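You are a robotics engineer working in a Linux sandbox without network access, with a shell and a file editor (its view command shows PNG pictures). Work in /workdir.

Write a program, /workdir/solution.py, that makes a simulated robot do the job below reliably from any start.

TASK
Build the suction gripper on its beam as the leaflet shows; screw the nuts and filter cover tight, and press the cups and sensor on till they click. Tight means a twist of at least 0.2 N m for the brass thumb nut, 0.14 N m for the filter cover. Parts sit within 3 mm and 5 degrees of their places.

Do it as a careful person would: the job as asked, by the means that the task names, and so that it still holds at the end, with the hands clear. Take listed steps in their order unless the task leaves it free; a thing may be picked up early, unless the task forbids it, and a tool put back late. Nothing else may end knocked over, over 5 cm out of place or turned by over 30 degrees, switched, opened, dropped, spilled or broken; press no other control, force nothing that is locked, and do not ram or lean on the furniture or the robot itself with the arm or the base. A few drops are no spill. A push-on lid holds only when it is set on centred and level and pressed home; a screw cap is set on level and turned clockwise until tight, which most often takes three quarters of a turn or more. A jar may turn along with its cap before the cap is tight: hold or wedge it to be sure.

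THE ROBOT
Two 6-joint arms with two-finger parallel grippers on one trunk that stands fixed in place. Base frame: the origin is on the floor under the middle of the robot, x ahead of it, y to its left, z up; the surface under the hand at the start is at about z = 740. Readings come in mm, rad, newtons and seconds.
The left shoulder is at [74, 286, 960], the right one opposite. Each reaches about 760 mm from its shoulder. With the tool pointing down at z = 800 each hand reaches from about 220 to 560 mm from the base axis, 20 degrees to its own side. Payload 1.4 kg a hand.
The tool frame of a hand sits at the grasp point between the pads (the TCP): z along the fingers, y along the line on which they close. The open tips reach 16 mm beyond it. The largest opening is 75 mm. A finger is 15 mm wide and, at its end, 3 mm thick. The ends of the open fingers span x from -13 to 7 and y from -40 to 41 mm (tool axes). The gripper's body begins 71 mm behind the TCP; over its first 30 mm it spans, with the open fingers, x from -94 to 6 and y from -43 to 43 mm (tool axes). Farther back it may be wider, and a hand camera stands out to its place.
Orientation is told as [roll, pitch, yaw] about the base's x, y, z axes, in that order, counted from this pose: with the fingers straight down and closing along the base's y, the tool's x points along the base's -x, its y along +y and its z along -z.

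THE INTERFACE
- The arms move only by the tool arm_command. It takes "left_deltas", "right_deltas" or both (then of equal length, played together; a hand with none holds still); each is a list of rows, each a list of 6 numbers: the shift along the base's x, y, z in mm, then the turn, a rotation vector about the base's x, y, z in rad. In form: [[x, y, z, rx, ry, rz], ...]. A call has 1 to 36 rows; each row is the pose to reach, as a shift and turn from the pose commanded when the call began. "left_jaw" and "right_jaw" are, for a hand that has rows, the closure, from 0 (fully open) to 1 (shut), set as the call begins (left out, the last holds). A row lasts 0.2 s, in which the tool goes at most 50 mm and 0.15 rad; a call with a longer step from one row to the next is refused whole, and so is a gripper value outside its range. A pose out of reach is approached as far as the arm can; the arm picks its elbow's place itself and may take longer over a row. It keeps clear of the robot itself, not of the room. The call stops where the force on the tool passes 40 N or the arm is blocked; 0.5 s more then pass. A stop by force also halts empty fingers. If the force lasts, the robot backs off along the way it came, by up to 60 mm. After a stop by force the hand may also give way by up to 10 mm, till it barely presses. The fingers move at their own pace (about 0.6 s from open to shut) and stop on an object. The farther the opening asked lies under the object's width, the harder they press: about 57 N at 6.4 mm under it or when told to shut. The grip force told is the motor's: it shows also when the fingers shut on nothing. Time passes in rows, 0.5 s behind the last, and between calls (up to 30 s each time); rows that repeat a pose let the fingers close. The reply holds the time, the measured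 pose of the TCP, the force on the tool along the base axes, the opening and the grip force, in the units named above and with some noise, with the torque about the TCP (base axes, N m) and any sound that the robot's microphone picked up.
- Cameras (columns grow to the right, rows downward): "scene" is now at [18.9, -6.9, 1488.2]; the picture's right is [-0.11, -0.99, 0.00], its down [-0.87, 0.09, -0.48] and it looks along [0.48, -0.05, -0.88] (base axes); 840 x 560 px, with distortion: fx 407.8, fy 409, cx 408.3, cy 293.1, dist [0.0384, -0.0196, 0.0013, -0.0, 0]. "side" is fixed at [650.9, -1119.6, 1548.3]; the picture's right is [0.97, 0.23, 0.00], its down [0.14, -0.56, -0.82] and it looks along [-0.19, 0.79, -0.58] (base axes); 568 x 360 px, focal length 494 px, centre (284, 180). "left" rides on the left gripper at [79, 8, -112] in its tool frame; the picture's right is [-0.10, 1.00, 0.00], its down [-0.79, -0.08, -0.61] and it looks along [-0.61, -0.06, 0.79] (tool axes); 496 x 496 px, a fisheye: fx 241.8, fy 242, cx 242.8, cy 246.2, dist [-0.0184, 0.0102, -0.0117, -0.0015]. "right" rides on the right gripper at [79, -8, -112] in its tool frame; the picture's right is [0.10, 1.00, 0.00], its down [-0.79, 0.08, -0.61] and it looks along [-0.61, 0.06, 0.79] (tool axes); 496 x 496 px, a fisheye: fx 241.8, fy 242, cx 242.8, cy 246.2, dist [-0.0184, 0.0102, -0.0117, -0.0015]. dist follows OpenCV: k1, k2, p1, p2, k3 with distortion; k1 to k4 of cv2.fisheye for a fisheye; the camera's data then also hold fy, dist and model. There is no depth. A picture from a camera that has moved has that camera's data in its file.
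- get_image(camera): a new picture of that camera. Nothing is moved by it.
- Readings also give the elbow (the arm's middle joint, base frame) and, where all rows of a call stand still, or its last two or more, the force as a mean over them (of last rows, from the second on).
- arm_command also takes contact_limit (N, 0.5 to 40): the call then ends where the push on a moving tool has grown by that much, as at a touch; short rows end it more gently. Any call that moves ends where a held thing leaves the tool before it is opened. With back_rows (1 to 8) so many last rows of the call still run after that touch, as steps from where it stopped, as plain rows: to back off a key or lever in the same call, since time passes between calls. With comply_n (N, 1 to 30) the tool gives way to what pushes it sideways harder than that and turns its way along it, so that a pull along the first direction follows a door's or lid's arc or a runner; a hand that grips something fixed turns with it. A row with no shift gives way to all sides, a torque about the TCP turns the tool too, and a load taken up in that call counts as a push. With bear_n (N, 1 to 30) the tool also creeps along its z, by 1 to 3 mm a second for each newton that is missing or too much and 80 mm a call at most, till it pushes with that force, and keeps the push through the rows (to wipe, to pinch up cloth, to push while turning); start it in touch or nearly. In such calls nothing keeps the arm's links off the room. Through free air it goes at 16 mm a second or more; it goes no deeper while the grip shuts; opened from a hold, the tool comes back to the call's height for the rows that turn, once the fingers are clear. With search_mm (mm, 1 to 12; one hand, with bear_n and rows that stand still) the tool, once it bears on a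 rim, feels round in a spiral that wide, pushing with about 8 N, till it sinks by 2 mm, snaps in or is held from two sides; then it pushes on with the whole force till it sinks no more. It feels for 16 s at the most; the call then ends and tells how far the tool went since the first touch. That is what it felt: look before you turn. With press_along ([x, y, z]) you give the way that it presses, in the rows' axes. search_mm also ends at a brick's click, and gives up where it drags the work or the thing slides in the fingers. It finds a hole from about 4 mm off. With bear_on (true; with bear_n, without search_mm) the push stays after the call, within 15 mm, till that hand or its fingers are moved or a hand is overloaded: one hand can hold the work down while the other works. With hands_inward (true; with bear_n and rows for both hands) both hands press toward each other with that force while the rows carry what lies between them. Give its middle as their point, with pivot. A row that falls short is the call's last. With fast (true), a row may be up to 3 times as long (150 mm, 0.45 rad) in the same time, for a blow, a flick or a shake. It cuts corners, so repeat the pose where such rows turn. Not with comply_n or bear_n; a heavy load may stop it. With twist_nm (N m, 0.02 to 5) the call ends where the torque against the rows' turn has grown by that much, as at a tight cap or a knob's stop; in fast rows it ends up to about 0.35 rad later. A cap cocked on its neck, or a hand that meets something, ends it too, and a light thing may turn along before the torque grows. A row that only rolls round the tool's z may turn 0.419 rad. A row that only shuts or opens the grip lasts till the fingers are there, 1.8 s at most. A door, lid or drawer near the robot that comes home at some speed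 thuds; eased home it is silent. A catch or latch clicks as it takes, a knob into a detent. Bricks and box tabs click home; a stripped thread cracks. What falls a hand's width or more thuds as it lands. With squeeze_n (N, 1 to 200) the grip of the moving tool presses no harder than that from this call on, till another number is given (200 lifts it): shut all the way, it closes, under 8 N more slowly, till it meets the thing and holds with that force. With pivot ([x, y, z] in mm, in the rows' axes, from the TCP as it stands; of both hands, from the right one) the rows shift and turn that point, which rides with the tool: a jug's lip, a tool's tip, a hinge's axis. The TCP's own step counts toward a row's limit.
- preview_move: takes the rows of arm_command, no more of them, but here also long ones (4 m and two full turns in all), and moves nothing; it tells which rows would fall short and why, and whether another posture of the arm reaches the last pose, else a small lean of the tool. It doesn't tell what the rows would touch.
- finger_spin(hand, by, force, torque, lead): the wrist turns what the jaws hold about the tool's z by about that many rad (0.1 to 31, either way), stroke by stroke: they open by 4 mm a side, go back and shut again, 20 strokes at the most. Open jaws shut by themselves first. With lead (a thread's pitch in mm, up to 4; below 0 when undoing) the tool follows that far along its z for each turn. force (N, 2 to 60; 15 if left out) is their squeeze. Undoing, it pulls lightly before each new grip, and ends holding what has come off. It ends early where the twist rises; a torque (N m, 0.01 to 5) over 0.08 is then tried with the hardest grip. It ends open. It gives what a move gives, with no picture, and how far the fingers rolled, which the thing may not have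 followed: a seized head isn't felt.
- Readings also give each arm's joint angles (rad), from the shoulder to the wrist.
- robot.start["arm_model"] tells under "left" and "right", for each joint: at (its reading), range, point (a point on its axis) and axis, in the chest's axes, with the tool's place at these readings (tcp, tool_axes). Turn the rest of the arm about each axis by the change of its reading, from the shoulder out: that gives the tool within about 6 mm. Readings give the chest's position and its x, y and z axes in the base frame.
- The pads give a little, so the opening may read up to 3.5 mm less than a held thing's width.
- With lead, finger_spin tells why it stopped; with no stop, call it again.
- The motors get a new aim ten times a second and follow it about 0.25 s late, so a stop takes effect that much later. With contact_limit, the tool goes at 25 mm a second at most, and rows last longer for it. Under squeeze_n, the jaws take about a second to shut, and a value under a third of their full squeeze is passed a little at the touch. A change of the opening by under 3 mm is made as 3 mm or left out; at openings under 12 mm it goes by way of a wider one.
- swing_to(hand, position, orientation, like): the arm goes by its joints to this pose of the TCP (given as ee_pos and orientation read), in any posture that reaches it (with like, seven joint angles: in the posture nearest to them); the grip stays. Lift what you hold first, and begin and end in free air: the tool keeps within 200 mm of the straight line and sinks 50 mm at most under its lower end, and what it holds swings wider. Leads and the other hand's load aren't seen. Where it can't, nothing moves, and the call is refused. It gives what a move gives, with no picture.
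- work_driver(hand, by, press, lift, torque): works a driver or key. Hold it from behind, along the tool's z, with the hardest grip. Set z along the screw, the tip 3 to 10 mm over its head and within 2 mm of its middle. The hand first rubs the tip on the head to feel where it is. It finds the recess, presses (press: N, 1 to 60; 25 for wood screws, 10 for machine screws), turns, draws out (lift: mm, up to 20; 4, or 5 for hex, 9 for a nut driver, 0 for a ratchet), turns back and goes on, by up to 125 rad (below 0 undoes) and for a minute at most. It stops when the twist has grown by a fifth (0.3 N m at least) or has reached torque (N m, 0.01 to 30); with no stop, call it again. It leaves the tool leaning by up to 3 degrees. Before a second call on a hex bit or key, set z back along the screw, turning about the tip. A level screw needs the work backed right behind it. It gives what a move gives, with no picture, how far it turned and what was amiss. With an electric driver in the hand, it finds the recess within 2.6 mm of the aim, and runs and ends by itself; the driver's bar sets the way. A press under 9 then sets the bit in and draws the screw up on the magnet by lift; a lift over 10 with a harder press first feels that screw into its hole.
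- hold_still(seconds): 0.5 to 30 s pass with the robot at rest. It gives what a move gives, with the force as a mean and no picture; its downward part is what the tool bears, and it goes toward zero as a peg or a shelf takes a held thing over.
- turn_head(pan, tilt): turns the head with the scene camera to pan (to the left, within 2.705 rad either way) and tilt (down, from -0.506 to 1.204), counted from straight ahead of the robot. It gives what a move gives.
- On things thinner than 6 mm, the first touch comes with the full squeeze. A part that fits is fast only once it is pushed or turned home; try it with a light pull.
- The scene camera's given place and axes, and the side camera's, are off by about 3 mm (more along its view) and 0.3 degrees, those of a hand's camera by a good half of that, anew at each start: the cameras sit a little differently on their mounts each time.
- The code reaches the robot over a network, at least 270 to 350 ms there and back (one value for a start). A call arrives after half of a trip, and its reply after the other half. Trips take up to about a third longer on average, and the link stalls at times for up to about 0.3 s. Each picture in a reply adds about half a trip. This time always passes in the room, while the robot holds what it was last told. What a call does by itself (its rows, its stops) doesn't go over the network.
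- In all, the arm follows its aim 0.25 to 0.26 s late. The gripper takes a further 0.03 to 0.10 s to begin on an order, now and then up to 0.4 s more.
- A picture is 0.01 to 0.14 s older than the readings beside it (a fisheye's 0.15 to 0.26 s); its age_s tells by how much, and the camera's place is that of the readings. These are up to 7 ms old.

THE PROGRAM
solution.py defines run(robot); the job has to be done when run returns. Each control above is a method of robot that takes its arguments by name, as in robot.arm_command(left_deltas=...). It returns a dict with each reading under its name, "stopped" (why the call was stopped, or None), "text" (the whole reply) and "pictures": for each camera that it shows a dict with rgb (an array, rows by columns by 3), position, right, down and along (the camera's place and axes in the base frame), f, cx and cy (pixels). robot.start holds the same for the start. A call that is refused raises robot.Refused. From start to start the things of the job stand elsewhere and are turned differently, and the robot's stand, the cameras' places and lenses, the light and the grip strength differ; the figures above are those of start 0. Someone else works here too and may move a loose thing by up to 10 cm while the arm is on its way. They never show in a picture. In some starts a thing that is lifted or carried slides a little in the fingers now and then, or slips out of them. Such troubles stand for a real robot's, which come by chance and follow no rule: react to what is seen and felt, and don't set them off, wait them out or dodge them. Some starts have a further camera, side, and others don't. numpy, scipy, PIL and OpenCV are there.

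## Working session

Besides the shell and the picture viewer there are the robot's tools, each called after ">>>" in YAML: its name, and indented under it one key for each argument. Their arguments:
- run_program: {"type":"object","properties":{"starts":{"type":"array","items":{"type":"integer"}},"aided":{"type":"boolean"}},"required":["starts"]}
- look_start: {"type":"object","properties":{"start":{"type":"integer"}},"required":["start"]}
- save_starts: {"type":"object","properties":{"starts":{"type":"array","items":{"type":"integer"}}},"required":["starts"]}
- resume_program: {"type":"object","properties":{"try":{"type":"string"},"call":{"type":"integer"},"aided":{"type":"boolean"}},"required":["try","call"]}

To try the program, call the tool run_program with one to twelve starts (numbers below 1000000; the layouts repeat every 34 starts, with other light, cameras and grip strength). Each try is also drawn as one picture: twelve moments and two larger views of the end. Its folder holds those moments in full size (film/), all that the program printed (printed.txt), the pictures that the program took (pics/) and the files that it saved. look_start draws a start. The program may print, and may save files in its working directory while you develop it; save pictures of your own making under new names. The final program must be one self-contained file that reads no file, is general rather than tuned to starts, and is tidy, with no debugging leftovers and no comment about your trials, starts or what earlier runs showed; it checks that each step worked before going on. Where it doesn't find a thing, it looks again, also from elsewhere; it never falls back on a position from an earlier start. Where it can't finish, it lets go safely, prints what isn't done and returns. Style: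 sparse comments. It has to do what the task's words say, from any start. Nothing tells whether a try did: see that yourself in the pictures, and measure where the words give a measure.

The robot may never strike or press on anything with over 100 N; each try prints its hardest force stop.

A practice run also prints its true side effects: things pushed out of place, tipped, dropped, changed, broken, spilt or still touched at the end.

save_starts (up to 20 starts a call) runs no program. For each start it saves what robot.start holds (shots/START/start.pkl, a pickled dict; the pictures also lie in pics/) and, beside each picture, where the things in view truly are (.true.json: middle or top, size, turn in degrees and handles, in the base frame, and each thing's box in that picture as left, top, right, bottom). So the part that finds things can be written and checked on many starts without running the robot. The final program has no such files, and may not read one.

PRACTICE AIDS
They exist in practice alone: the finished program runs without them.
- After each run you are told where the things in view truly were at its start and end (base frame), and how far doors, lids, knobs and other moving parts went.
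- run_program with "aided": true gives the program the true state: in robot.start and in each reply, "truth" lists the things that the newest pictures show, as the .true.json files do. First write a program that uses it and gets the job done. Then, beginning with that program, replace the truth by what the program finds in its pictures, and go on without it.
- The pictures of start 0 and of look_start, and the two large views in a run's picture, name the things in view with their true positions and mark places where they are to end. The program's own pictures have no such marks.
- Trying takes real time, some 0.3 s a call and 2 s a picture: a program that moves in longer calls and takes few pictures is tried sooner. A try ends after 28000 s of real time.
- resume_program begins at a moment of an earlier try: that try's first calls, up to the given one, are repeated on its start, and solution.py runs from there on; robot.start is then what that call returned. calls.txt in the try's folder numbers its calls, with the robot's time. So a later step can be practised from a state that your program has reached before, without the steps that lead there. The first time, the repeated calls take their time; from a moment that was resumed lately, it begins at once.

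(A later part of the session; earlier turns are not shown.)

```bash
cd /workdir; cat tmp/pr.py; python3 tmp/pr.py 043_start5 043_start14 043_start29 043_start22 043_start3 | cut -c1-200
```

```text
import re,sys,glob
def nums(s): return [float(x) for x in re.findall(r'-?\d+\.?\d*',s)]
for f in sorted(sum([glob.glob(f'/workdir/runs/{r}/log.txt') for r in sys.argv[1:]],[])):
    cur=None;print(f.split('/')[-2])
    for l in open(f):
        b=l[11:].strip()
        if b.startswith('press cup'): cur=dict(n=l[:4],arm=b.split()[2][0],hl=nums(b),F=[])
        elif cur is None: continue
        elif b.startswith('above'): cur['a']=nums(b)
        elif b.startswith('touch'): cur['t']=nums(b)
        elif b.startswith('force'): cur['F'].append(nums(b)[:4])
        elif b.startswith('bear'): cur['F'].append([nums(b)[5]]+nums(b)[:3])
        elif b.startswith('pressed'):
            print(cur['n'],cur['arm'],cur['hl'],'above',cur['a'],'touch',cur['t'],'last',cur['F'][-1],b.split()[1][0],re.findall(r'\[\(\[(.*?)\]',b));cur=None
043_start14
 787 r [15.0, 30.0] above [1.76, -0.03, 27.68, 1.74] touch [0.55, 0.0, 23.66] last [25.0, -0.29, -0.9, -6.13] T ['598.0, -162.0, 825.0']
 842 r [22.5, 35.0] above [1.28, -0.16, 26.36, 2.07] touch [0.05, -0.07, 21.1] last [21.0, 0.94, -0.35, -3.29] T ['599.0, -69.0, 825.0']
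 896 l [-15.0, 35.0] above [1.68, 0.24, 25.84, 1.6] touch [0.52, 0.24, 22.02] last [21.0, 1.5, 0.39, -5.44] T ['599.0, 117.0, 825.0']
 949 l [-30.0, 40.0] above [1.0, -0.15, 25.88, 2.02] touch [-0.56, -0.22, 19.72] last [17.0, 2.26, 1.32, -3.75] T ['599.0, 25.0, 825.0']
 999 r [30.0, 30.0] above [0.72, 0.47, 27.29, 2.73] touch [-0.4, 0.51, 23.1] last [29.0, -1.35, 1.01, -3.74] F ['487.0, -70.0, 827.0']
1020 l [-37.5, 30.0] above [-0.2, 0.28, 28.2, 3.72] touch [-1.38, 0.47, 21.2] last [29.0, -1.39, 0.02, -4.09] F ['488.0, -71.0, 827.0']
1046 r [-30.0, 30.0] above [2.85, 0.28, 27.64, 2.7] touch [2.02, -0.53, 23.38] last [29.0, 0.16, -2.64, -4.9] F ['487.0, -71.0, 827.0']
1072 r [90.0, 30.0] above [-0.02, 0.48, 28.67, 3.4] touch [0.07, 1.5, 25.43] last [29.0, -0.47, 7.75, -7.06] F ['487.0, -71.0, 827.0']
1154 l [-22.5, 30.0] above [0.52, -0.33, 27.76, 2.45] touch [-0.47, -0.49, 24.16] last [29.0, -0.46, -1.65, -4.73] F ['487.0, 114.0, 827.0']
1176 r [45.0, 40.0] above [-1.38, -0.45, 26.65, 2.57] touch [-1.34, -0.45, 25.96] last [29.0, -4.22, -0.19, -9.62] F ['488.0, 115.0, 825.0']
1247 r [15.0, 30.0] above [0.69, 0.5, 28.01, 3.05] touch [0.6, 0.5, 23.87] last [29.0, 1.15, 2.33, -1.5] F ['487.0, -161.0, 827.0']
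1268 l [-45.0, 45.0] above [-1.46, -0.13, 29.05, 3.91] touch [-2.7, -0.25, 24.22] last [25.0, -0.22, -1.26, -6.32] T ['487.0, -162.0, 825.0']
1315 r [37.5, 30.0] above [1.28, 0.05, 28.74, 2.6] touch [-0.71, 0.07, 22.4] last [29.0, -0.35, 0.37, -3.55] F ['487.0, 22.0, 827.0']
1340 l [-30.0, 30.0] above [-0.46, -0.58, 28.78, 2.97] touch [-1.81, -0.5, 23.36] last [29.0, -3.0, 0.1, -7.66] F ['487.0, 22.0, 827.0']
1363 l [-90.0, 30.0] above [3.05, -4.6, 27.24, 2.49] touch [2.97, -4.75, 26.75] last [29.0, -1.16, -9.1, -5.58] F ['488.0, 22.0, 827.0']
1390 l [30.0, 30.0] above [2.55, -0.93, 26.77, 2.17] touch [3.07, -1.25, 23.87] last [29.0, 2.89, 1.13, -1.27] F ['487.0, 22.0, 827.0']
1474 r [-15.0, 35.0] above [1.15, 0.13, 26.3, 2.38] touch [0.45, -0.97, 20.34] last [29.0, -3.7, -4.34, -5.3] F ['487.0, 22.0, 827.0']
1496 r [90.0, 35.0] above [-1.48, 0.05, 27.4, 2.49] touch [-2.06, 1.0, 21.78] last [17.0, -1.5, 3.97, -3.98] T ['487.0, 22.0, 825.0']
1533 l [-82.5, 40.0] above [1.12, 0.17, 27.06, 2.4] touch [0.42, -0.59, 20.69] last [29.0, -0.12, -2.46, -5.4] F []
1556 l [7.5, 40.0] above [-0.81, -0.65, 28.41, 2.68] touch [-1.28, 0.02, 24.61] last [17.0, -2.25, 0.73, -5.85] T []
043_start22
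 844 l [-15.0, 30.0] above [0.89, 0.19, 26.49, 1.91] touch [-0.16, 0.19, 22.19] last [21.0, 2.17, 0.0, -4.49] T ['549.0, 167.0, 825.0']
 900 r [22.5, 30.0] above [0.92, -0.13, 28.24, 2.11] touch [-0.19, -0.11, 21.97] last [21.0, 0.83, -0.02, -4.81] T ['549.0, -110.0, 825.0']
 941 r [30.0, 30.0] above [1.14, -0.02, 26.32, 1.81] touch [0.4, -0.03, 21.9] last [21.0, 0.49, -0.36, -4.75] T ['548.0, -18.0, 825.0']
1095 l [-22.5, 30.0] above [1.01, -0.59, 27.45, 2.69] touch [-0.47, -0.51, 22.73] last [29.0, 0.64, -0.03, -2.79] F ['438.0, 166.0, 827.0']
1118 r [52.5, 40.0] above [-1.62, -0.01, 28.41, 3.19] touch [-1.65, -0.01, 26.45] last [29.0, -3.13, 2.4, -7.81] F ['437.0, 166.0, 827.0']
1140 l [37.5, 30.0] above [3.02, -0.03, 28.33, 2.88] touch [2.45, 0.93, 24.42] last [29.0, 2.01, 4.32, -4.64] F ['438.0, 167.0, 827.0']
1162 l [-82.5, 30.0] above [-0.4, -0.52, 28.45, 3.53] touch [-0.99, -2.11, 23.0] last [29.0, 0.87, -3.97, -5.65] F ['438.0, 167.0, 827.0']
1226 r [45.0, 30.0] above [1.27, 0.23, 28.01, 2.02] touch [-0.15, 0.59, 21.31] last [29.0, -4.58, 1.28, -5.3] F ['437.0, 74.0, 827.0']
1249 l [-30.0, 30.0] above [-1.59, 0.04, 28.13, 2.64] touch [-3.67, 0.14, 22.39] last [29.0, 0.16, -0.0, -4.19] F ['437.0, 74.0, 827.0']
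1272 l [-90.0, 30.0] above [3.8, -0.18, 28.38, 2.68] touch [3.59, -0.61, 26.65] last [29.0, 2.71, -4.85, -4.96] F ['437.0, 74.0, 827.0']
1293 l [30.0, 30.0] above [0.42, -0.43, 28.42, 2.44] touch [-0.08, 0.67, 24.12] last [29.0, 1.16, 1.49, -2.95] F ['437.0, 74.0, 827.0']
1387 r [37.5, 30.0] above [0.79, 0.58, 27.75, 2.16] touch [-0.87, 0.58, 21.96] last [29.0, -3.14, 0.72, -5.2] F ['437.0, -19.0, 827.0']
1407 l [-37.5, 30.0] above [-1.19, -0.26, 28.6, 3.03] touch [-2.55, -0.11, 21.8] last [29.0, -0.37, 0.01, -3.5] F ['437.0, -19.0, 827.0']
1428 l [-97.5, 30.0] above [3.8, 0.35, 26.99, 2.53] touch [3.9, 0.55, 26.11] last [17.0, 14.64, -3.22, -16.91] F ['437.0, -19.0, 827.0']
1451 r [-22.5, 30.0] above [-0.56, -0.59, 26.27, 2.1] touch [-0.87, -1.26, 22.74] last [29.0, -0.39, -13.25, -8.87] F ['437.0, -26.0, 828.0']
1590 l [-45.0, 30.0] above [1.32, 0.05, 29.19, 3.0] touch [0.11, -0.28, 23.71] last [29.0, -1.35, -1.61, -5.32] F ['437.0, -111.0, 827.0']
1615 r [30.0, 30.0] above [-1.29, 0.17, 27.55, 2.89] touch [-2.62, 0.24, 22.01] last [25.0, -4.8, 1.35, -4.43] T ['436.0, -111.0, 825.0']
1672 r [97.5, 50.0] above [1.59, -0.29, 27.17, 2.78] touch [1.87, -0.12, 26.15] last [29.0, -3.86, 6.69, -10.34] F ['437.0, 167.0, 827.0']
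1699 r [7.5, 50.0] above [-1.55, -0.0, 29.32, 3.2] touch [-2.61, -1.39, 22.96] last [29.0, -3.78, -2.43, -8.37] F ['438.0, 166.0, 827.0']
1725 l [0.0, 55.0] above [2.65, -0.53, 28.3, 3.47] touch [0.85, 0.34, 22.02] last [21.0, -3.67, 0.03, -4.44] T ['437.0, 166.0, 825.0']
1763 r [97.5, 30.0] above [1.06, 0.34, 26.65, 2.03] touch [0.97, 0.89, 23.6] last [29.0, -0.07, 7.74, -5.79] F []
1784 l [22.5, 30.0] above [-0.77, -0.11, 27.58, 3.05] touch [-1.08, 0.62, 23.16] last [29.0, -0.12, 1.52, -4.26] F []
043_start29
 854 r [15.0, 30.0] above [0.46, 0.05, 28.3, 2.51] touch [-1.64, 0.02, 21.9] last [21.0, 1.75, 0.02, -5.11] T []
 899 l [-22.5, 30.0] above [1.79, 0.17, 26.57, 1.69] touch [1.18, 0.16, 23.09] last [21.0, 0.49, 0.01, -5.16] T ['548.0, 116.0, 825.0']
 939 r [22.5, 30.0] above [0.52, -0.25, 26.72, 2.46] touch [-0.2, -0.29, 22.72] last [21.0, 1.4, -0.35, -4.46] T ['549.0, -69.0, 825.0']
1028 l [-30.0, 30.0] above [0.78, 0.34, 26.29, 1.86] touch [-0.35, 0.33, 22.13] last [21.0, -0.03, -0.0, -6.47] T ['548.0, 24.0, 825.0']
1069 l [-45.0, 30.0] above [0.79, 0.14, 27.79, 2.49] touch [-0.05, -0.24, 22.31] last [29.0, 3.72, -4.2, -5.48] F ['437.0, -70.0, 827.0']
1091 r [30.0, 30.0] above [-0.87, 0.06, 27.83, 2.63] touch [-2.95, 0.08, 21.72] last [25.0, -4.28, -0.18, -5.03] T ['437.0, -70.0, 825.0']
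1130 r [22.5, 30.0] above [1.18, -0.12, 28.34, 3.16] touch [-0.5, -0.14, 23.51] last [29.0, 0.58, -0.03, -1.58] F ['438.0, -162.0, 827.0']
1153 l [-52.5, 40.0] above [-0.67, -0.15, 27.58, 3.62] touch [-1.06, 1.09, 25.93] last [29.0, -4.53, -4.04, -10.03] T ['437.0, -162.0, 825.0']
1270 l [-37.5, 30.0] above [1.15, -0.04, 26.97, 2.2] touch [-0.07, -0.07, 22.42] last [29.0, -0.19, -1.28, -4.86] F ['437.0, 23.0, 827.0']
1290 r [37.5, 30.0] above [-0.69, 0.33, 27.67, 2.44] touch [-1.65, 0.26, 22.2] last [29.0, -2.89, -0.4, -4.49] F ['437.0, 22.0, 827.0']
1311 r [97.5, 30.0] above [3.21, -0.0, 27.73, 2.99] touch [3.99, 0.6, 26.72] last [29.0, 1.07, 9.12, -6.14] F ['437.0, 23.0, 827.0']
1337 l [22.5, 30.0] above [0.3, -0.2, 28.15, 2.74] touch [-0.53, 1.51, 22.34] last [29.0, -1.04, 2.23, -4.69] F ['437.0, 23.0, 827.0']
1414 l [-22.5, 30.0] above [0.49, 0.05, 27.51, 2.19] touch [-1.13, -0.19, 22.23] last [29.0, -1.18, -0.82, -4.47] F ['437.0, 116.0, 827.0']
1436 r [45.0, 30.0] above [1.68, 0.07, 28.26, 2.59] touch [0.53, 0.37, 22.51] last [29.0, -0.53, -1.23, -3.6] F ['437.0, 116.0, 827.0']
1463 l [-82.5, 30.0] above [2.53, 0.21, 28.03, 2.59] touch [1.6, -1.5, 21.55] last [29.0, -0.07, -3.71, -4.9] F ['437.0, 116.0, 827.0']
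1484 l [37.5, 30.0] above [-0.45, -0.34, 27.5, 2.53] touch [-0.96, 1.13, 22.65] last [29.0, -1.44, 2.74, -4.79] F ['437.0, 115.0, 827.0']
1559 l [-97.5, 30.0] above [1.35, -0.42, 26.18, 1.64] touch [1.2, -0.66, 24.82] last [29.0, 7.89, -4.76, -5.57] F ['437.0, 23.0, 827.0']
1580 r [-22.5, 30.0] above [-2.51, 0.32, 26.67, 2.79] touch [-3.48, -1.08, 21.88] last [29.0, -0.0, -2.57, -5.14] F ['437.0, 22.0, 827.0']
1608 r [52.5, 55.0] above [2.8, 0.0, 26.54, 2.37] touch [1.41, 0.84, 21.96] last [21.0, -1.45, 0.81, -2.04] T ['437.0, 23.0, 825.0']
1704 r [97.5, 40.0] above [0.15, 1.06, 20.23, 2.61] touch [0.38, 0.72, 18.32] last [17.0, -0.99, 3.34, -2.96] T ['437.0, 116.0, 825.0']
043_start3
 646 l [-15.0, 30.0] above [1.79, -0.29, 27.25, 1.62] touch [1.06, -0.66, 23.88] last [29.0, 2.57, -1.03, -6.0] F ['549.0, 166.0, 827.0']
 667 l [45.0, 30.0] above [-0.84, 0.55, 27.8, 2.52] touch [-1.28, 1.49, 23.54] last [29.0, 2.31, -2.68, -4.44] F ['549.0, 167.0, 827.0']
 688 l [-75.0, 30.0] above [8.23, 1.68, 29.14, 2.54] touch [8.48, 2.19, 28.46] last [21.0, 9.53, 0.79, -15.63] F ['548.0, 167.0, 827.0']
 714 r [45.0, 55.0] above [-1.49, 0.19, 25.75, 2.38] touch [-2.36, 0.21, 21.22] last [29.0, -3.09, 0.3, -7.96] F ['549.0, 166.0, 827.0']
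 854 r [22.5, 30.0] above [0.58, 0.03, 26.59, 1.93] touch [-1.1, 0.08, 20.79] last [21.0, 1.0, -0.04, -4.62] T ['549.0, -111.0, 825.0']
 906 l [-22.5, 30.0] above [0.54, -0.18, 25.52, 1.12] touch [0.34, -0.17, 23.33] last [21.0, 1.42, -0.06, -5.18] T ['548.0, 75.0, 825.0']
 946 r [30.0, 35.0] above [0.91, 0.04, 27.0, 1.7] touch [0.02, 0.04, 21.28] last [21.0, 0.79, -0.91, -5.31] T ['548.0, -19.0, 825.0']
 992 l [-52.5, 55.0] above [1.14, 0.25, 27.78, 2.46] touch [0.57, -0.36, 23.04] last [29.0, 0.44, 3.28, -4.22] F ['549.0, 166.0, 827.0']
1014 l [52.5, 60.0] above [-0.12, 4.37, 27.26, 2.18] touch [-0.21, 5.06, 25.32] last [29.0, 1.57, 1.29, -3.98] F ['552.0, 165.0, 830.0']
1144 l [-15.0, 30.0] above [0.9, -0.28, 27.66, 2.54] touch [-0.84, -0.13, 22.21] last [29.0, -2.73, 0.04, -4.34] F ['437.0, 165.0, 827.0']
1165 r [52.5, 40.0] above [-1.01, 0.24, 29.39, 3.24] touch [-3.07, 0.66, 19.39] last [21.0, -1.43, 2.05, -2.75] T ['437.0, 165.0, 825.0']
1209 r [37.5, 30.0] above [0.97, -0.02, 27.85, 2.87] touch [-1.23, 0.2, 21.88] last [29.0, -3.88, 0.99, -4.6] F ['437.0, -19.0, 827.0']
1233 l [-37.5, 30.0] above [-1.57, 0.16, 28.08, 3.11] touch [-3.06, 0.23, 22.32] last [29.0, -0.23, 0.11, -4.36] F ['437.0, -19.0, 827.0']
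1254 l [-97.5, 30.0] above [3.55, -0.09, 28.37, 2.79] touch [3.44, -0.3, 27.41] last [29.0, 2.21, -5.32, -8.31] F ['437.0, -19.0, 827.0']
1274 r [-22.5, 30.0] above [0.48, -0.27, 28.18, 2.19] touch [0.23, -0.81, 24.27] last [29.0, -2.32, -4.92, -7.55] F ['437.0, -19.0, 827.0']
1501 r [45.0, 30.0] above [1.5, -0.26, 27.21, 2.8] touch [-0.31, -0.26, 21.19] last [29.0, -2.82, 1.9, -4.25] F ['437.0, 73.0, 827.0']
1528 l [-30.0, 30.0] above [-1.56, -0.49, 28.42, 2.98] touch [-3.29, -0.46, 22.43] last [29.0, -1.05, -0.42, -4.56] F ['437.0, 73.0, 827.0']
1549 l [30.0, 30.0] above [3.66, 0.33, 28.62, 2.63] touch [3.75, 0.12, 28.14] last [29.0, -0.08, 3.44, -4.64] F ['437.0, 73.0, 827.0']
1572 l [-90.0, 30.0] above [0.63, -0.46, 27.89, 2.84] touch [0.87, -1.95, 22.28] last [21.0, -0.53, -3.33, -5.04] T ['437.0, 73.0, 825.0']
1615 l [-45.0, 30.0] above [1.17, -0.58, 28.42, 2.4] touch [-0.17, -0.53, 22.39] last [29.0, 0.22, -0.01, -1.41] F []
1642 r [30.0, 30.0] above [-1.73, -0.01, 26.67, 2.29] touch [-4.23, 0.16, 20.55] last [21.0, -2.25, 1.44, -2.3] T []
1683 r [90.0, 45.0] above [0.08, -0.67, 28.37, 2.82] touch [-0.59, 0.69, 21.5] last [25.0, -1.29, 4.85, -4.8] T ['437.0, -19.0, 825.0']
043_start5
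 863 r [22.5, 30.0] above [0.69, 0.05, 26.66, 1.98] touch [-0.76, 0.08, 21.98] last [25.0, 1.31, -0.02, -5.45] T ['549.0, -111.0, 825.0']
 934 l [-15.0, 30.0] above [0.55, 0.32, 27.31, 1.36] touch [-0.56, 0.32, 22.86] last [25.0, 1.6, 0.91, -6.09] T ['548.0, 167.0, 825.0']
1003 r [30.0, 30.0] above [0.79, 0.02, 25.91, 2.05] touch [0.54, 0.02, 24.05] last [21.0, 0.4, -0.51, -6.54] T ['549.0, -19.0, 825.0']
1043 l [-22.5, 30.0] above [0.87, 0.05, 25.64, 1.1] touch [0.04, 0.18, 22.16] last [17.0, 1.35, 0.86, -4.86] T ['548.0, 74.0, 825.0']
1085 r [37.5, 30.0] above [0.2, 0.27, 27.9, 2.63] touch [-1.99, 0.27, 21.3] last [29.0, -1.27, 0.92, -4.55] F ['437.0, -19.0, 827.0']
1108 l [-37.5, 30.0] above [-0.12, -0.11, 31.2, 3.14] touch [-1.87, -0.04, 25.69] last [25.0, -3.42, -0.86, -8.7] T ['437.0, -19.0, 825.0']
1158 l [-22.5, 30.0] above [1.4, 0.02, 27.78, 2.26] touch [0.17, 0.03, 23.9] last [29.0, -0.89, -0.08, -2.89] F ['437.0, 166.0, 827.0']
1180 r [52.5, 40.0] above [-0.72, -0.57, 28.24, 2.98] touch [-1.57, -0.93, 24.33] last [29.0, -4.28, -1.92, -7.28] F ['437.0, 166.0, 827.0']
1202 l [37.5, 30.0] above [3.22, -0.07, 27.72, 2.49] touch [2.7, 0.91, 24.24] last [29.0, -0.59, 2.93, -4.3] F ['437.0, 167.0, 827.0']
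1228 l [-82.5, 30.0] above [0.41, 0.17, 27.93, 3.14] touch [0.27, -1.4, 23.31] last [29.0, 2.66, -4.65, -4.63] F ['437.0, 166.0, 827.0']
1332 r [30.0, 30.0] above [0.86, -0.09, 27.48, 2.84] touch [-0.48, -0.02, 22.97] last [29.0, -1.32, 0.8, -4.05] F []
1357 l [-45.0, 30.0] above [-1.36, -0.05, 28.91, 3.35] touch [-2.7, -0.01, 21.16] last [29.0, -0.44, 1.0, -4.89] F []
1381 r [-30.0, 30.0] above [2.53, -0.39, 26.98, 2.77] touch [2.76, -0.85, 24.96] last [29.0, 0.3, -6.21, -4.53] F []
1402 r [90.0, 30.0] above [0.17, -0.12, 27.57, 3.26] touch [0.02, 1.38, 22.74] last [29.0, -0.83, 4.73, -4.7] F []
1475 r [45.0, 30.0] above [1.43, 0.45, 28.63, 3.0] touch [0.22, 0.44, 23.6] last [21.0, -4.49, 0.99, -5.12] T ['437.0, 74.0, 825.0']
1506 l [-97.5, 40.0] above [1.47, -0.38, 29.25, 3.88] touch [0.4, -2.04, 20.66] last [21.0, 0.23, -0.8, -1.84] T []
1563 r [7.5, 50.0] above [1.38, -0.3, 27.72, 1.99] touch [0.28, -1.76, 19.22] last [29.0, -3.53, -2.85, -4.95] F ['436.0, 166.0, 827.0']
1589 r [97.5, 50.0] above [-1.07, -0.36, 28.35, 2.91] touch [-1.99, 1.01, 21.07] last [29.0, 0.94, 6.06, -5.92] F ['437.0, 166.0, 827.0']
1613 l [0.0, 55.0] above [3.05, 0.28, 28.06, 2.75] touch [1.54, 1.42, 22.73] last [25.0, -2.2, 0.76, -2.76] T ['437.0, 166.0, 825.0']
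```

```bash
cd /workdir; grep -n "def press" -A45 dev/builds/bbbdabfad.py | head -80; grep -n "def snap_down" -A25 dev/builds/bbbdabfad.py; cat dev/x/press.py
```

```text
2317:    def press(self, seat):
2318-        """Presses a part home with the shut fingers."""
2319-        top = seat.shape.hull[:, 2].max()
2320-        arm, heading, lean = Planner(self.world, self.arms).stance(seat.home[:3, 3] + UP * top, seat)
2321-        note('press', seat.kind, arm.name, np.degrees([heading, lean]))
2322-        ahead, seat.tries = (-1, 1.5, -3.5, 0)[seat.tries % 4], seat.tries + 1
2323-
2324-        def above(height):
2325-            point = np.r_[seat.home[:2, 3], seat.p[2] + top + height] + rz(heading)[:, 0] * ahead
2326-            return grasp_pose(point, heading, lean, TIP)
2327-
2328-        self.travel(arm, above(18))
2329-        arm.grip(0, 4, squeeze_n=10)
2330-        self.look(arm)
2331-        arm.glide(above(3), speed=40)
2332-        arm.settle(above(2), (0.8, 0.6, 1, 0.03), TIP)
2333-        note('above', (apply(arm.tool, TIP) - seat.home[:3, 3]) @ rz(heading), seat.p[2] - seat.home[2, 3])
2334-        arm.send(arm.dip_commands(apply(arm.tool, TIP), 6))
2335-        note('touch', (apply(arm.tool, TIP) - seat.home[:3, 3]) @ rz(heading))
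2336-        seat.fast = arm.snap_down(apply(arm.tool, TIP))
2337-        self.rise(arm, 20)
2338-        arm.grip(50, 3)
2339-        seat.T = seat.home
2340-        height = self.measure(arm, seat)
2341-        note('pressed', seat.fast, height, true_of(seat))
2342-        if not seat.fast or height is None:
2343-            seat.fast = False
2344-            self.examine(seat)
2345-            raise Trouble(f"the {seat.kind} did not click")
2346-        seat.T = seat.home
2347-
2348-    # ---- the whole
2349-
2350-    def step(self, kind):
2351-        """Does the next thing toward fitting all parts of a kind."""
2352-        for part in [part for part in self.world.loose if part.centre[2] > TABLE + BEAM_TOP]:
2353-            move = Planner(self.world, self.arms).clearing(part)
2354-            if move.part is not None:
2355-                note('===== off the work', describe(move))
2356-                self.pick(move)
2357-                return self.put(move)
2358-            self.world.loose.remove(part)
2359-        for seat in self.world.fitted:
2360-            if not seat.fast and seat.kind in TIGHT:
2361-                return self.screw(seat)
2362-            if not seat.fast and seat.kind in ("cup", "sensor"):
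967:    def snap_down(self, point):
968-        """Presses down at a point ever harder, till a snap is heard. Returns whether it was."""
969-        rest, before, deltas = self.rest_command(), self.snaps, self.name + "_deltas"
970-        give = gap(forward(self.name, rest), forward(self.name, self.bearing_down([rest], point, 10)[0]))[:3] / 10
971-        # Rows may lie only some 100 mm beyond the tool; the robot's own bearing adds the rest.
972-        for force in np.linspace(0, min(PRESS, 98 / norm(give)), 6)[1:]:
973-            reply = self.send(self.bearing_down([rest] * 3, point, force))
974-            note('  force', force, (apply(self.tool, TIP) - point) @ rz(yaw_of(self.tool)), self.force @ rz(yaw_of(self.tool)))
975-            if self.snaps > before or reply["stopped"]:
976-                break
977-        way, bearings = unit(give), 0
978-        while self.snaps == before and not reply["stopped"] and bearings < 3:
979-            reply = self.robot.arm_command(**{deltas: [[0] * 6] * 12}, bear_n=-PRESS * way[2], press_along=way.tolist())
980-            self.take(reply)
981-            note('  bear', (apply(self.tool, TIP) - point) @ rz(yaw_of(self.tool)), self.force @ rz(yaw_of(self.tool)))
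982-            bearings += 1
983-        if bearings and not reply["stopped"]:
984-            # A stop at a touch takes the push off.
985-            self.take(self.robot.arm_command(**{deltas: [[*(k * way), 0, 0, 0] for k in (5, 10, 15, 20)]}, contact_limit=0.5))
986-        if bearings:
987-            self.reset_aim(6.0, -self.load / STIFFNESS * (not self.reply["stopped"]))
988-        elif not reply["stopped"]:
989-            self.send([q for share in (0.6, 0.3, 0) for q in self.bearing_down([rest] * 2, point, share * force)])
990-        self.unsettle(0.08)
991-        return self.snaps > before
992-

def guarded(robot):
    import traceback
    try:
        robot=tap(robot);job=Job(robot);job.begin();w=job.world
        k=my_start()
        cases={5:[(0,92,-22,30),(0,92,-30,12),(1,-92,37,30),(1,-92,30,12)],33:[(0,92,-80,30),(0,92,-30,20),(1,-92,30,50),(1,-92,-30,30)]}[k]
        for n,y,h,l in cases:
            arm=job.arms[n];p=apply(w.beam.T,[0,y,BEAM_TOP])
            at=lambda dz:grasp_pose(p+UP*dz,rad(h),rad(l),TIP)
            job.travel(arm,at(20));arm.grip(0,4,squeeze_n=10);job.look(arm);arm.glide(at(3),speed=40);arm.settle(at(2),(0.8,0.6,1,0.03),TIP)
            arm.send(arm.dip_commands(apply(arm.tool,TIP),4))
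            rest,point=arm.rest_command(),apply(arm.tool,TIP);note('CASE',arm.name,h,l,arm.force)
            for force in (8,14,17,21,25,29,35):
                q=arm.bearing_down([rest],point,force,0.15)[0]
                d=gap(arm.tool,forward(arm.name,q))
                try: r=arm.send([q]*5,resumes=0)
                except Trouble as e: r=arm.reply;note('T',e)
                note(' F',force,'cmd',deg(d),'dq',q-arm.q,'moved',(apply(arm.tool,TIP)-point)@rz(rad(h)),'force',arm.force@rz(rad(h)),'load',arm.load)
                if r['stopped']: break
            for f in (20,10,0):
                try: arm.send(arm.bearing_down([rest]*2,point,f))
                except Trouble: pass
            arm.relax();job.rise(arm,30)
    except Exception as e:
        traceback.print_exc(file=LOG);print('EXC',repr(e)[:200])
```

```bash
cd /workdir; for s in 10 12 20 0 7; do echo "== $s"; grep -E "press cup|force|bear|pressed|touch " runs/038_start$s/log.txt | cut -c1-130 | awk '/press cup/{print; next} /pressed/{print last; print; next} {last=$0}' | head -45; done
```

```text
== 10
== 12
 850 2132.7 press cup right [22.5 30. ]
 867 2161.6    ! stopped=stopped in row 1 (right hand): the force on the tool changed by as much as was asked; the commanded pose 
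 870 2165.4 pressed True 0.9 [([499.0, -111.0, 825.0], 0, 100.0, [814.0, 837.0])]
 898 2213.7 press cup left [-15.  30.]
 914 2244.8    ! stopped=stopped in row 2 (left hand): the force on the tool changed by as much as was asked; the commanded pose n
 917 2248.6 pressed False 0.99 [([499.0, 166.0, 825.0], 0, 167.0, [814.0, 837.0])]
 925 2270.4 press cup left [-15.  30.]
 941 2299.9    ! stopped=stopped in row 2 (left hand): the force on the tool changed by as much as was asked; the commanded pose n
 944 2303.7 pressed True 0.99 [([499.0, 166.0, 825.0], 0, 167.0, [814.0, 837.0])]
1027 2453.0 press cup left [-37.5  30. ]
1045 2492.4    ! stopped=stopped in row 1 (left hand): the force on the tool changed by as much as was asked; the commanded pose n
1048 2496.1 pressed True 0.55 [([499.0, -17.0, 825.0], 0, -88.0, [814.0, 837.0])]
1116 2604.5 press cup left [-30.  30.]
1131 2632.5    ! stopped=stopped in row 2 (left hand): the force on the tool changed by as much as was asked; the commanded pose n
1134 2636.2 pressed True 0.75 [([498.0, 74.0, 825.0], 0, 148.0, [814.0, 837.0])]
1164 2687.8 press cup right [30. 30.]
1176 2708.6   force 19.58 [-9.13 -0.12 -6.85] [ 1.19  0.73 16.62]
1180 2714.7 pressed True 2.22 [([387.0, -111.0, 825.0], 0, -138.0, [814.0, 837.0])]
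1217 2772.1 press cup left [-37.5  30. ]
1233 2804.9    ! stopped=stopped in row 2 (left hand): the force on the tool changed by as much as was asked; the commanded pose n
1236 2808.6 pressed True 1.61 [([387.0, 73.0, 825.0], 0, 15.0, [814.0, 837.0])]
1284 2887.4 press cup left [-45.  30.]
1300 2920.1    ! stopped=stopped in row 2 (left hand): the force on the tool changed by as much as was asked; the commanded pose n
1303 2923.9 pressed True 1.86 [([387.0, -20.0, 825.0], 0, -177.0, [814.0, 837.0])]
== 20
 667 1702.5 press cup right [22.5 30. ]
 680 1725.2    ! stopped=stopped in row 2 (right hand): the force on the tool changed by as much as was asked; the commanded pose 
 683 1729.0 pressed True 1.23 []
 732 1819.4 press cup left [-15.  30.]
 747 1844.9    ! stopped=stopped in row 2 (left hand): the force on the tool changed by as much as was asked; the commanded pose n
 750 1848.6 pressed True 1.37 [([499.0, 165.0, 825.0], 0, -131.0, [814.0, 837.0])]
 794 1916.2 press cup left [-37.5  30. ]
 808 1945.6    ! stopped=stopped in row 2 (left hand): the force on the tool changed by as much as was asked; the commanded pose n
 811 1949.3 pressed True 1.0 [([498.0, -19.0, 825.0], 0, -64.0, [814.0, 837.0])]
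 836 1991.4 press cup left [-30.  30.]
 851 2018.5    ! stopped=stopped in row 2 (left hand): the force on the tool changed by as much as was asked; the commanded pose n
 854 2022.3 pressed True 0.82 [([499.0, 75.0, 825.0], 0, 44.0, [814.0, 837.0])]
 904 2099.7 press cup left [-37.5  30. ]
 919 2133.8    ! stopped=stopped in row 2 (left hand): the force on the tool changed by as much as was asked; the commanded pose n
 922 2137.7 pressed False 3.72 [([388.0, 71.0, 827.0], 0, 70.0, [815.0, 838.0])]
 930 2159.2 press cup left [-37.5  30. ]
 944 2185.3    ! stopped=stopped in row 2 (left hand): the force on the tool changed by as much as was asked; the commanded pose n
 947 2188.9 pressed True 2.22 [([387.0, 71.0, 825.0], 0, 70.0, [814.0, 837.0])]
1172 2638.9 press cup left [-22.5  30. ]
1183 2657.1   force 20.78 [-8.59  0.8  -7.28] [ 0.43 -0.75 15.08]
1187 2663.0 pressed True 1.8 [([387.0, 167.0, 825.0], 0, -20.0, [814.0, 837.0])]
== 0
 716 1856.3 press cup right [15. 30.]
 729 1878.7    ! stopped=stopped in row 2 (right hand): the force on the tool changed by as much as was asked; the commanded pose 
 732 1882.4 pressed True 1.23 [([549.0, -161.0, 825.0], 0, 86.0, [814.0, 837.0])]
 762 1933.3 press cup left [-22.5  30. ]
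 777 1962.3    ! stopped=stopped in row 3 (left hand): the force on the tool changed by as much as was asked; the commanded pose n
 780 1966.0 pressed True 1.15 [([548.0, 116.0, 825.0], 0, 134.0, [814.0, 837.0])]
 850 2072.3 press cup right [22.5 30. ]
 863 2096.2    ! stopped=stopped in row 2 (right hand): the force on the tool changed by as much as was asked; the commanded pose 
 866 2099.9 pressed True 0.84 [([549.0, -69.0, 825.0], 0, 3.0, [814.0, 837.0])]
== 7
```

```bash
cd /workdir; grep -E "CASE| F " runs/044_start5/log.txt | cut -c1-260 | head -40
```

```text
  38   91.0 CASE left -22 30 [-3.3  1.6  3.1]
  39   92.9  F 8 cmd [-27.51   7.99 -25.35  -0.91   6.18   2.38] dq [-0.    0.03  0.02  0.04  0.   -0.  ] moved [-0.15  0.1  -0.12] force [-1.02  0.35  5.72] load [-0.17 -2.38 -1.27 -0.23 -0.02  0.03]
  40   94.8  F 14 cmd [-45.93  16.39 -44.15   1.13  10.22   2.66] dq [-0.    0.07  0.04  0.07  0.01 -0.  ] moved [-0.33  0.1  -0.57] force [-0.52  0.31  9.35] load [-0.14 -4.06 -2.48 -0.62 -0.01  0.  ]
  41   96.6  F 17 cmd [-55.46  20.75 -52.55   2.16  12.21   2.73] dq [-0.    0.08  0.05  0.08  0.01 -0.  ] moved [-0.69  0.1  -1.47] force [-1.24 -0.14 13.17] load [ 0.07 -5.66 -3.33 -0.78 -0.15  0.05]
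  42   98.5  F 21 cmd [-68.55  26.69 -62.81   3.54  14.86   2.83] dq [-0.    0.1   0.06  0.1   0.01 -0.  ] moved [-0.98  0.22 -1.56] force [-1.74  0.01 17.31] load [ 0.01 -7.36 -4.28 -0.95 -0.14  0.04]
  43  100.3  F 25 cmd [-82.    32.72 -73.06   4.91  17.56   2.96] dq [-0.    0.12  0.07  0.12  0.01 -0.  ] moved [-2.08  0.59 -2.71] force [-3.45 -0.16 21.73] load [ 0.08 -9.08 -4.92 -0.94 -0.16  0.06]
  44  102.2  F 29 cmd [-95.99  38.85 -81.6    6.27  20.27   3.  ] dq [-0.    0.13  0.08  0.14  0.02 -0.01] moved [-5.01  0.95 -7.47] force [-3.57 -0.37 24.68] load [  0.2  -10.34  -5.66  -1.13  -0.2    0.03]
  45  104.0  F 35 cmd [-118.59   48.6   -89.76    8.39   24.53    3.09] dq [ 0.    0.16  0.1   0.18  0.02 -0.01] moved [ -8.04   1.23 -10.35] force [-4.78 -0.59 30.1 ] load [  0.3  -12.44  -6.62  -1.21  -0.29   0.06]
  55  120.6 CASE left -30 12 [-1.3  0.   0.6]
  56  122.5  F 8 cmd [ -9.98   1.89 -20.01  -1.6    2.35   3.42] dq [-0.    0.04  0.01 -0.03  0.   -0.  ] moved [-0.16 -0.02 -0.48] force [-0.25  0.1   4.81] load [-0.06 -2.07 -1.03  0.1   0.01  0.  ]
  57  124.3  F 14 cmd [-15.21   4.14 -37.02  -0.88   3.62   3.37] dq [ 0.    0.07  0.03 -0.05  0.   -0.  ] moved [-0.33 -0.05 -0.93] force [-1.58 -0.02 10.59] load [-0.08 -4.43 -1.98  0.42 -0.04  0.02]
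  58  126.2  F 17 cmd [-18.08   5.36 -45.25  -0.53   4.23   3.34] dq [ 0.    0.08  0.04 -0.05  0.   -0.  ] moved [-0.18 -0.02 -1.83] force [-1.27 -0.34 14.13] load [ 0.07 -6.03 -2.88  0.39 -0.12  0.06]
  59  128.1  F 21 cmd [-22.37   7.19 -55.8   -0.06   5.07   3.31] dq [ 0.    0.1   0.04 -0.07  0.   -0.  ] moved [-0.87  0.07 -2.31] force [-1.8  -0.26 18.13] load [ 0.05 -7.75 -3.69  0.49 -0.15  0.02]
  60  130.0  F 25 cmd [-26.8    8.97 -66.77   0.4    5.94   3.27] dq [ 0.    0.12  0.05 -0.08  0.01 -0.  ] moved [-0.72  0.09 -3.21] force [-2.95 -0.34 21.73] load [-0.05 -9.13 -4.13  0.81 -0.12  0.09]
  61  131.8  F 29 cmd [-31.73  11.07 -77.08   0.88   6.8    3.23] dq [ 0.    0.14  0.06 -0.09  0.01 -0.01] moved [-0.77  0.45 -3.21] force [-3.63 -0.65 25.49] load [  0.08 -10.74  -4.85   0.93  -0.15   0.08]
  62  133.8  F 35 cmd [-39.52  14.3  -93.66   1.58   8.11   3.16] dq [ 0.    0.16  0.08 -0.11  0.01 -0.  ] moved [-2.9  -0.78 -8.86] force [-4.44 -0.73 30.05] load [  0.08 -12.55  -5.53   1.23  -0.22   0.09]
  77  162.6 CASE right 37 30 [-0.6 -0.7  1.9]
  78  164.5  F 8 cmd [-26.03  -8.88 -21.06  -0.65   2.19   0.09] dq [-0.    0.04  0.02  0.06  0.   -0.  ] moved [-0.93  0.19 -1.05] force [ 1.65 -0.02  5.41] load [ 0.1  -2.75 -2.21 -0.84 -0.06  0.01]
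  79  166.3  F 14 cmd [-46.92 -20.   -42.72  -3.29   6.9    0.09] dq [ 0.    0.07  0.04  0.1   0.01 -0.  ] moved [-2.4   0.42 -3.49] force [ 1.03 -0.08 11.68] load [-0.01 -5.62 -3.93 -1.32 -0.03  0.01]
  80  168.2  F 17 cmd [-57.63 -25.68 -50.99  -4.56   9.19   0.06] dq [ 0.    0.09  0.05  0.12  0.01 -0.  ] moved [-2.75  0.47 -4.41] force [ 1.16  0.01 13.46] load [ 0.09 -6.5  -4.53 -1.54 -0.12 -0.02]
  81  170.1  F 21 cmd [-73.03 -33.88 -63.01  -6.35  12.4    0.04] dq [-0.    0.11  0.06  0.15  0.01 -0.  ] moved [-4.04  0.77 -5.39] force [ 0.04  0.28 16.38] load [ 0.11 -7.64 -4.96 -1.51 -0.16  0.05]
  82  171.9  F 25 cmd [-88.74 -42.36 -73.98  -8.18  15.6    0.11] dq [-0.    0.13  0.07  0.18  0.01 -0.  ] moved [-5.93  1.06 -7.46] force [ 0.29 -0.21 19.97] load [-0.1  -9.4  -6.19 -1.95 -0.11  0.01]
  83  173.8  F 29 cmd [-105.14  -51.12  -82.69  -10.06   18.96    0.08] dq [-0.    0.15  0.08  0.22  0.01 -0.  ] moved [ -8.35   1.51 -12.14] force [-0.5   0.03 23.9 ] load [ -0.07 -11.04  -6.98  -2.07  -0.16   0.06]
  84  175.5  F 35 cmd [-130.93  -64.99  -91.45  -12.89   23.98    0.03] dq [0.   0.2  0.11 0.28 0.01 0.  ] moved [-1.94  0.52 -2.85] force [-0.26 -0.29 28.07] load [ -0.18 -13.25  -8.65  -2.73  -0.12  -0.01]
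  95  194.1 CASE right 30 12 [-6.2 -2.8  3.2]
  96  195.9  F 8 cmd [-11.2    4.78 -19.1    1.56  -1.22   0.76] dq [ 0.    0.04  0.01 -0.01  0.   -0.  ] moved [-0.22  0.   -0.83] force [-0.14 -0.34  6.77] load [-0.15 -3.13 -1.67 -0.04  0.05 -0.03]
  97  197.8  F 14 cmd [-19.82  -0.17 -38.23   0.36   0.85   0.76] dq [ 0.    0.07  0.03 -0.01  0.   -0.  ] moved [-0.62  0.01 -2.31] force [-0.69 -0.31 11.42] load [-0.18 -5.22 -2.67  0.05  0.02  0.02]
  98  199.6  F 17 cmd [-24.38  -2.79 -46.58  -0.21   1.85   0.75] dq [ 0.    0.09  0.04 -0.01  0.   -0.  ] moved [-0.46  0.01 -3.23] force [-2.08  0.02 14.32] load [-0.03 -6.39 -3.    0.32 -0.04  0.05]
  99  201.6  F 21 cmd [-31.01  -6.59 -58.46  -1.04   3.27   0.76] dq [ 0.    0.11  0.05 -0.02  0.   -0.  ] moved [-0.82  0.01 -4.16] force [-1.73  0.17 18.03] load [ 0.05 -8.18 -4.04  0.2  -0.04  0.05]
 100  203.4  F 25 cmd [-37.87 -10.51 -70.15  -1.84   4.67   0.76] dq [-0.    0.13  0.06 -0.02  0.   -0.  ] moved [-0.85  0.01 -5.54] force [-1.94 -0.37 21.73] load [-0.2  -9.94 -4.97  0.15 -0.01  0.02]
 101  205.2  F 29 cmd [-45.17 -14.68 -81.07  -2.66   6.08   0.76] dq [-0.    0.15  0.07 -0.03  0.   -0.  ] moved [-2.53  0.04 -7.43] force [-1.51 -0.1  25.62] load [ -0.03 -11.77  -6.03   0.04  -0.04  -0.  ]
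 102  207.1  F 35 cmd [-56.95 -21.41 -97.29  -3.96   8.34   0.75] dq [ 0.    0.17  0.09 -0.02  0.   -0.  ] moved [ -4.62   0.07 -13.87] force [-0.81  0.09 29.73] load [  0.   -13.77  -7.18  -0.1   -0.05   0.06]
```

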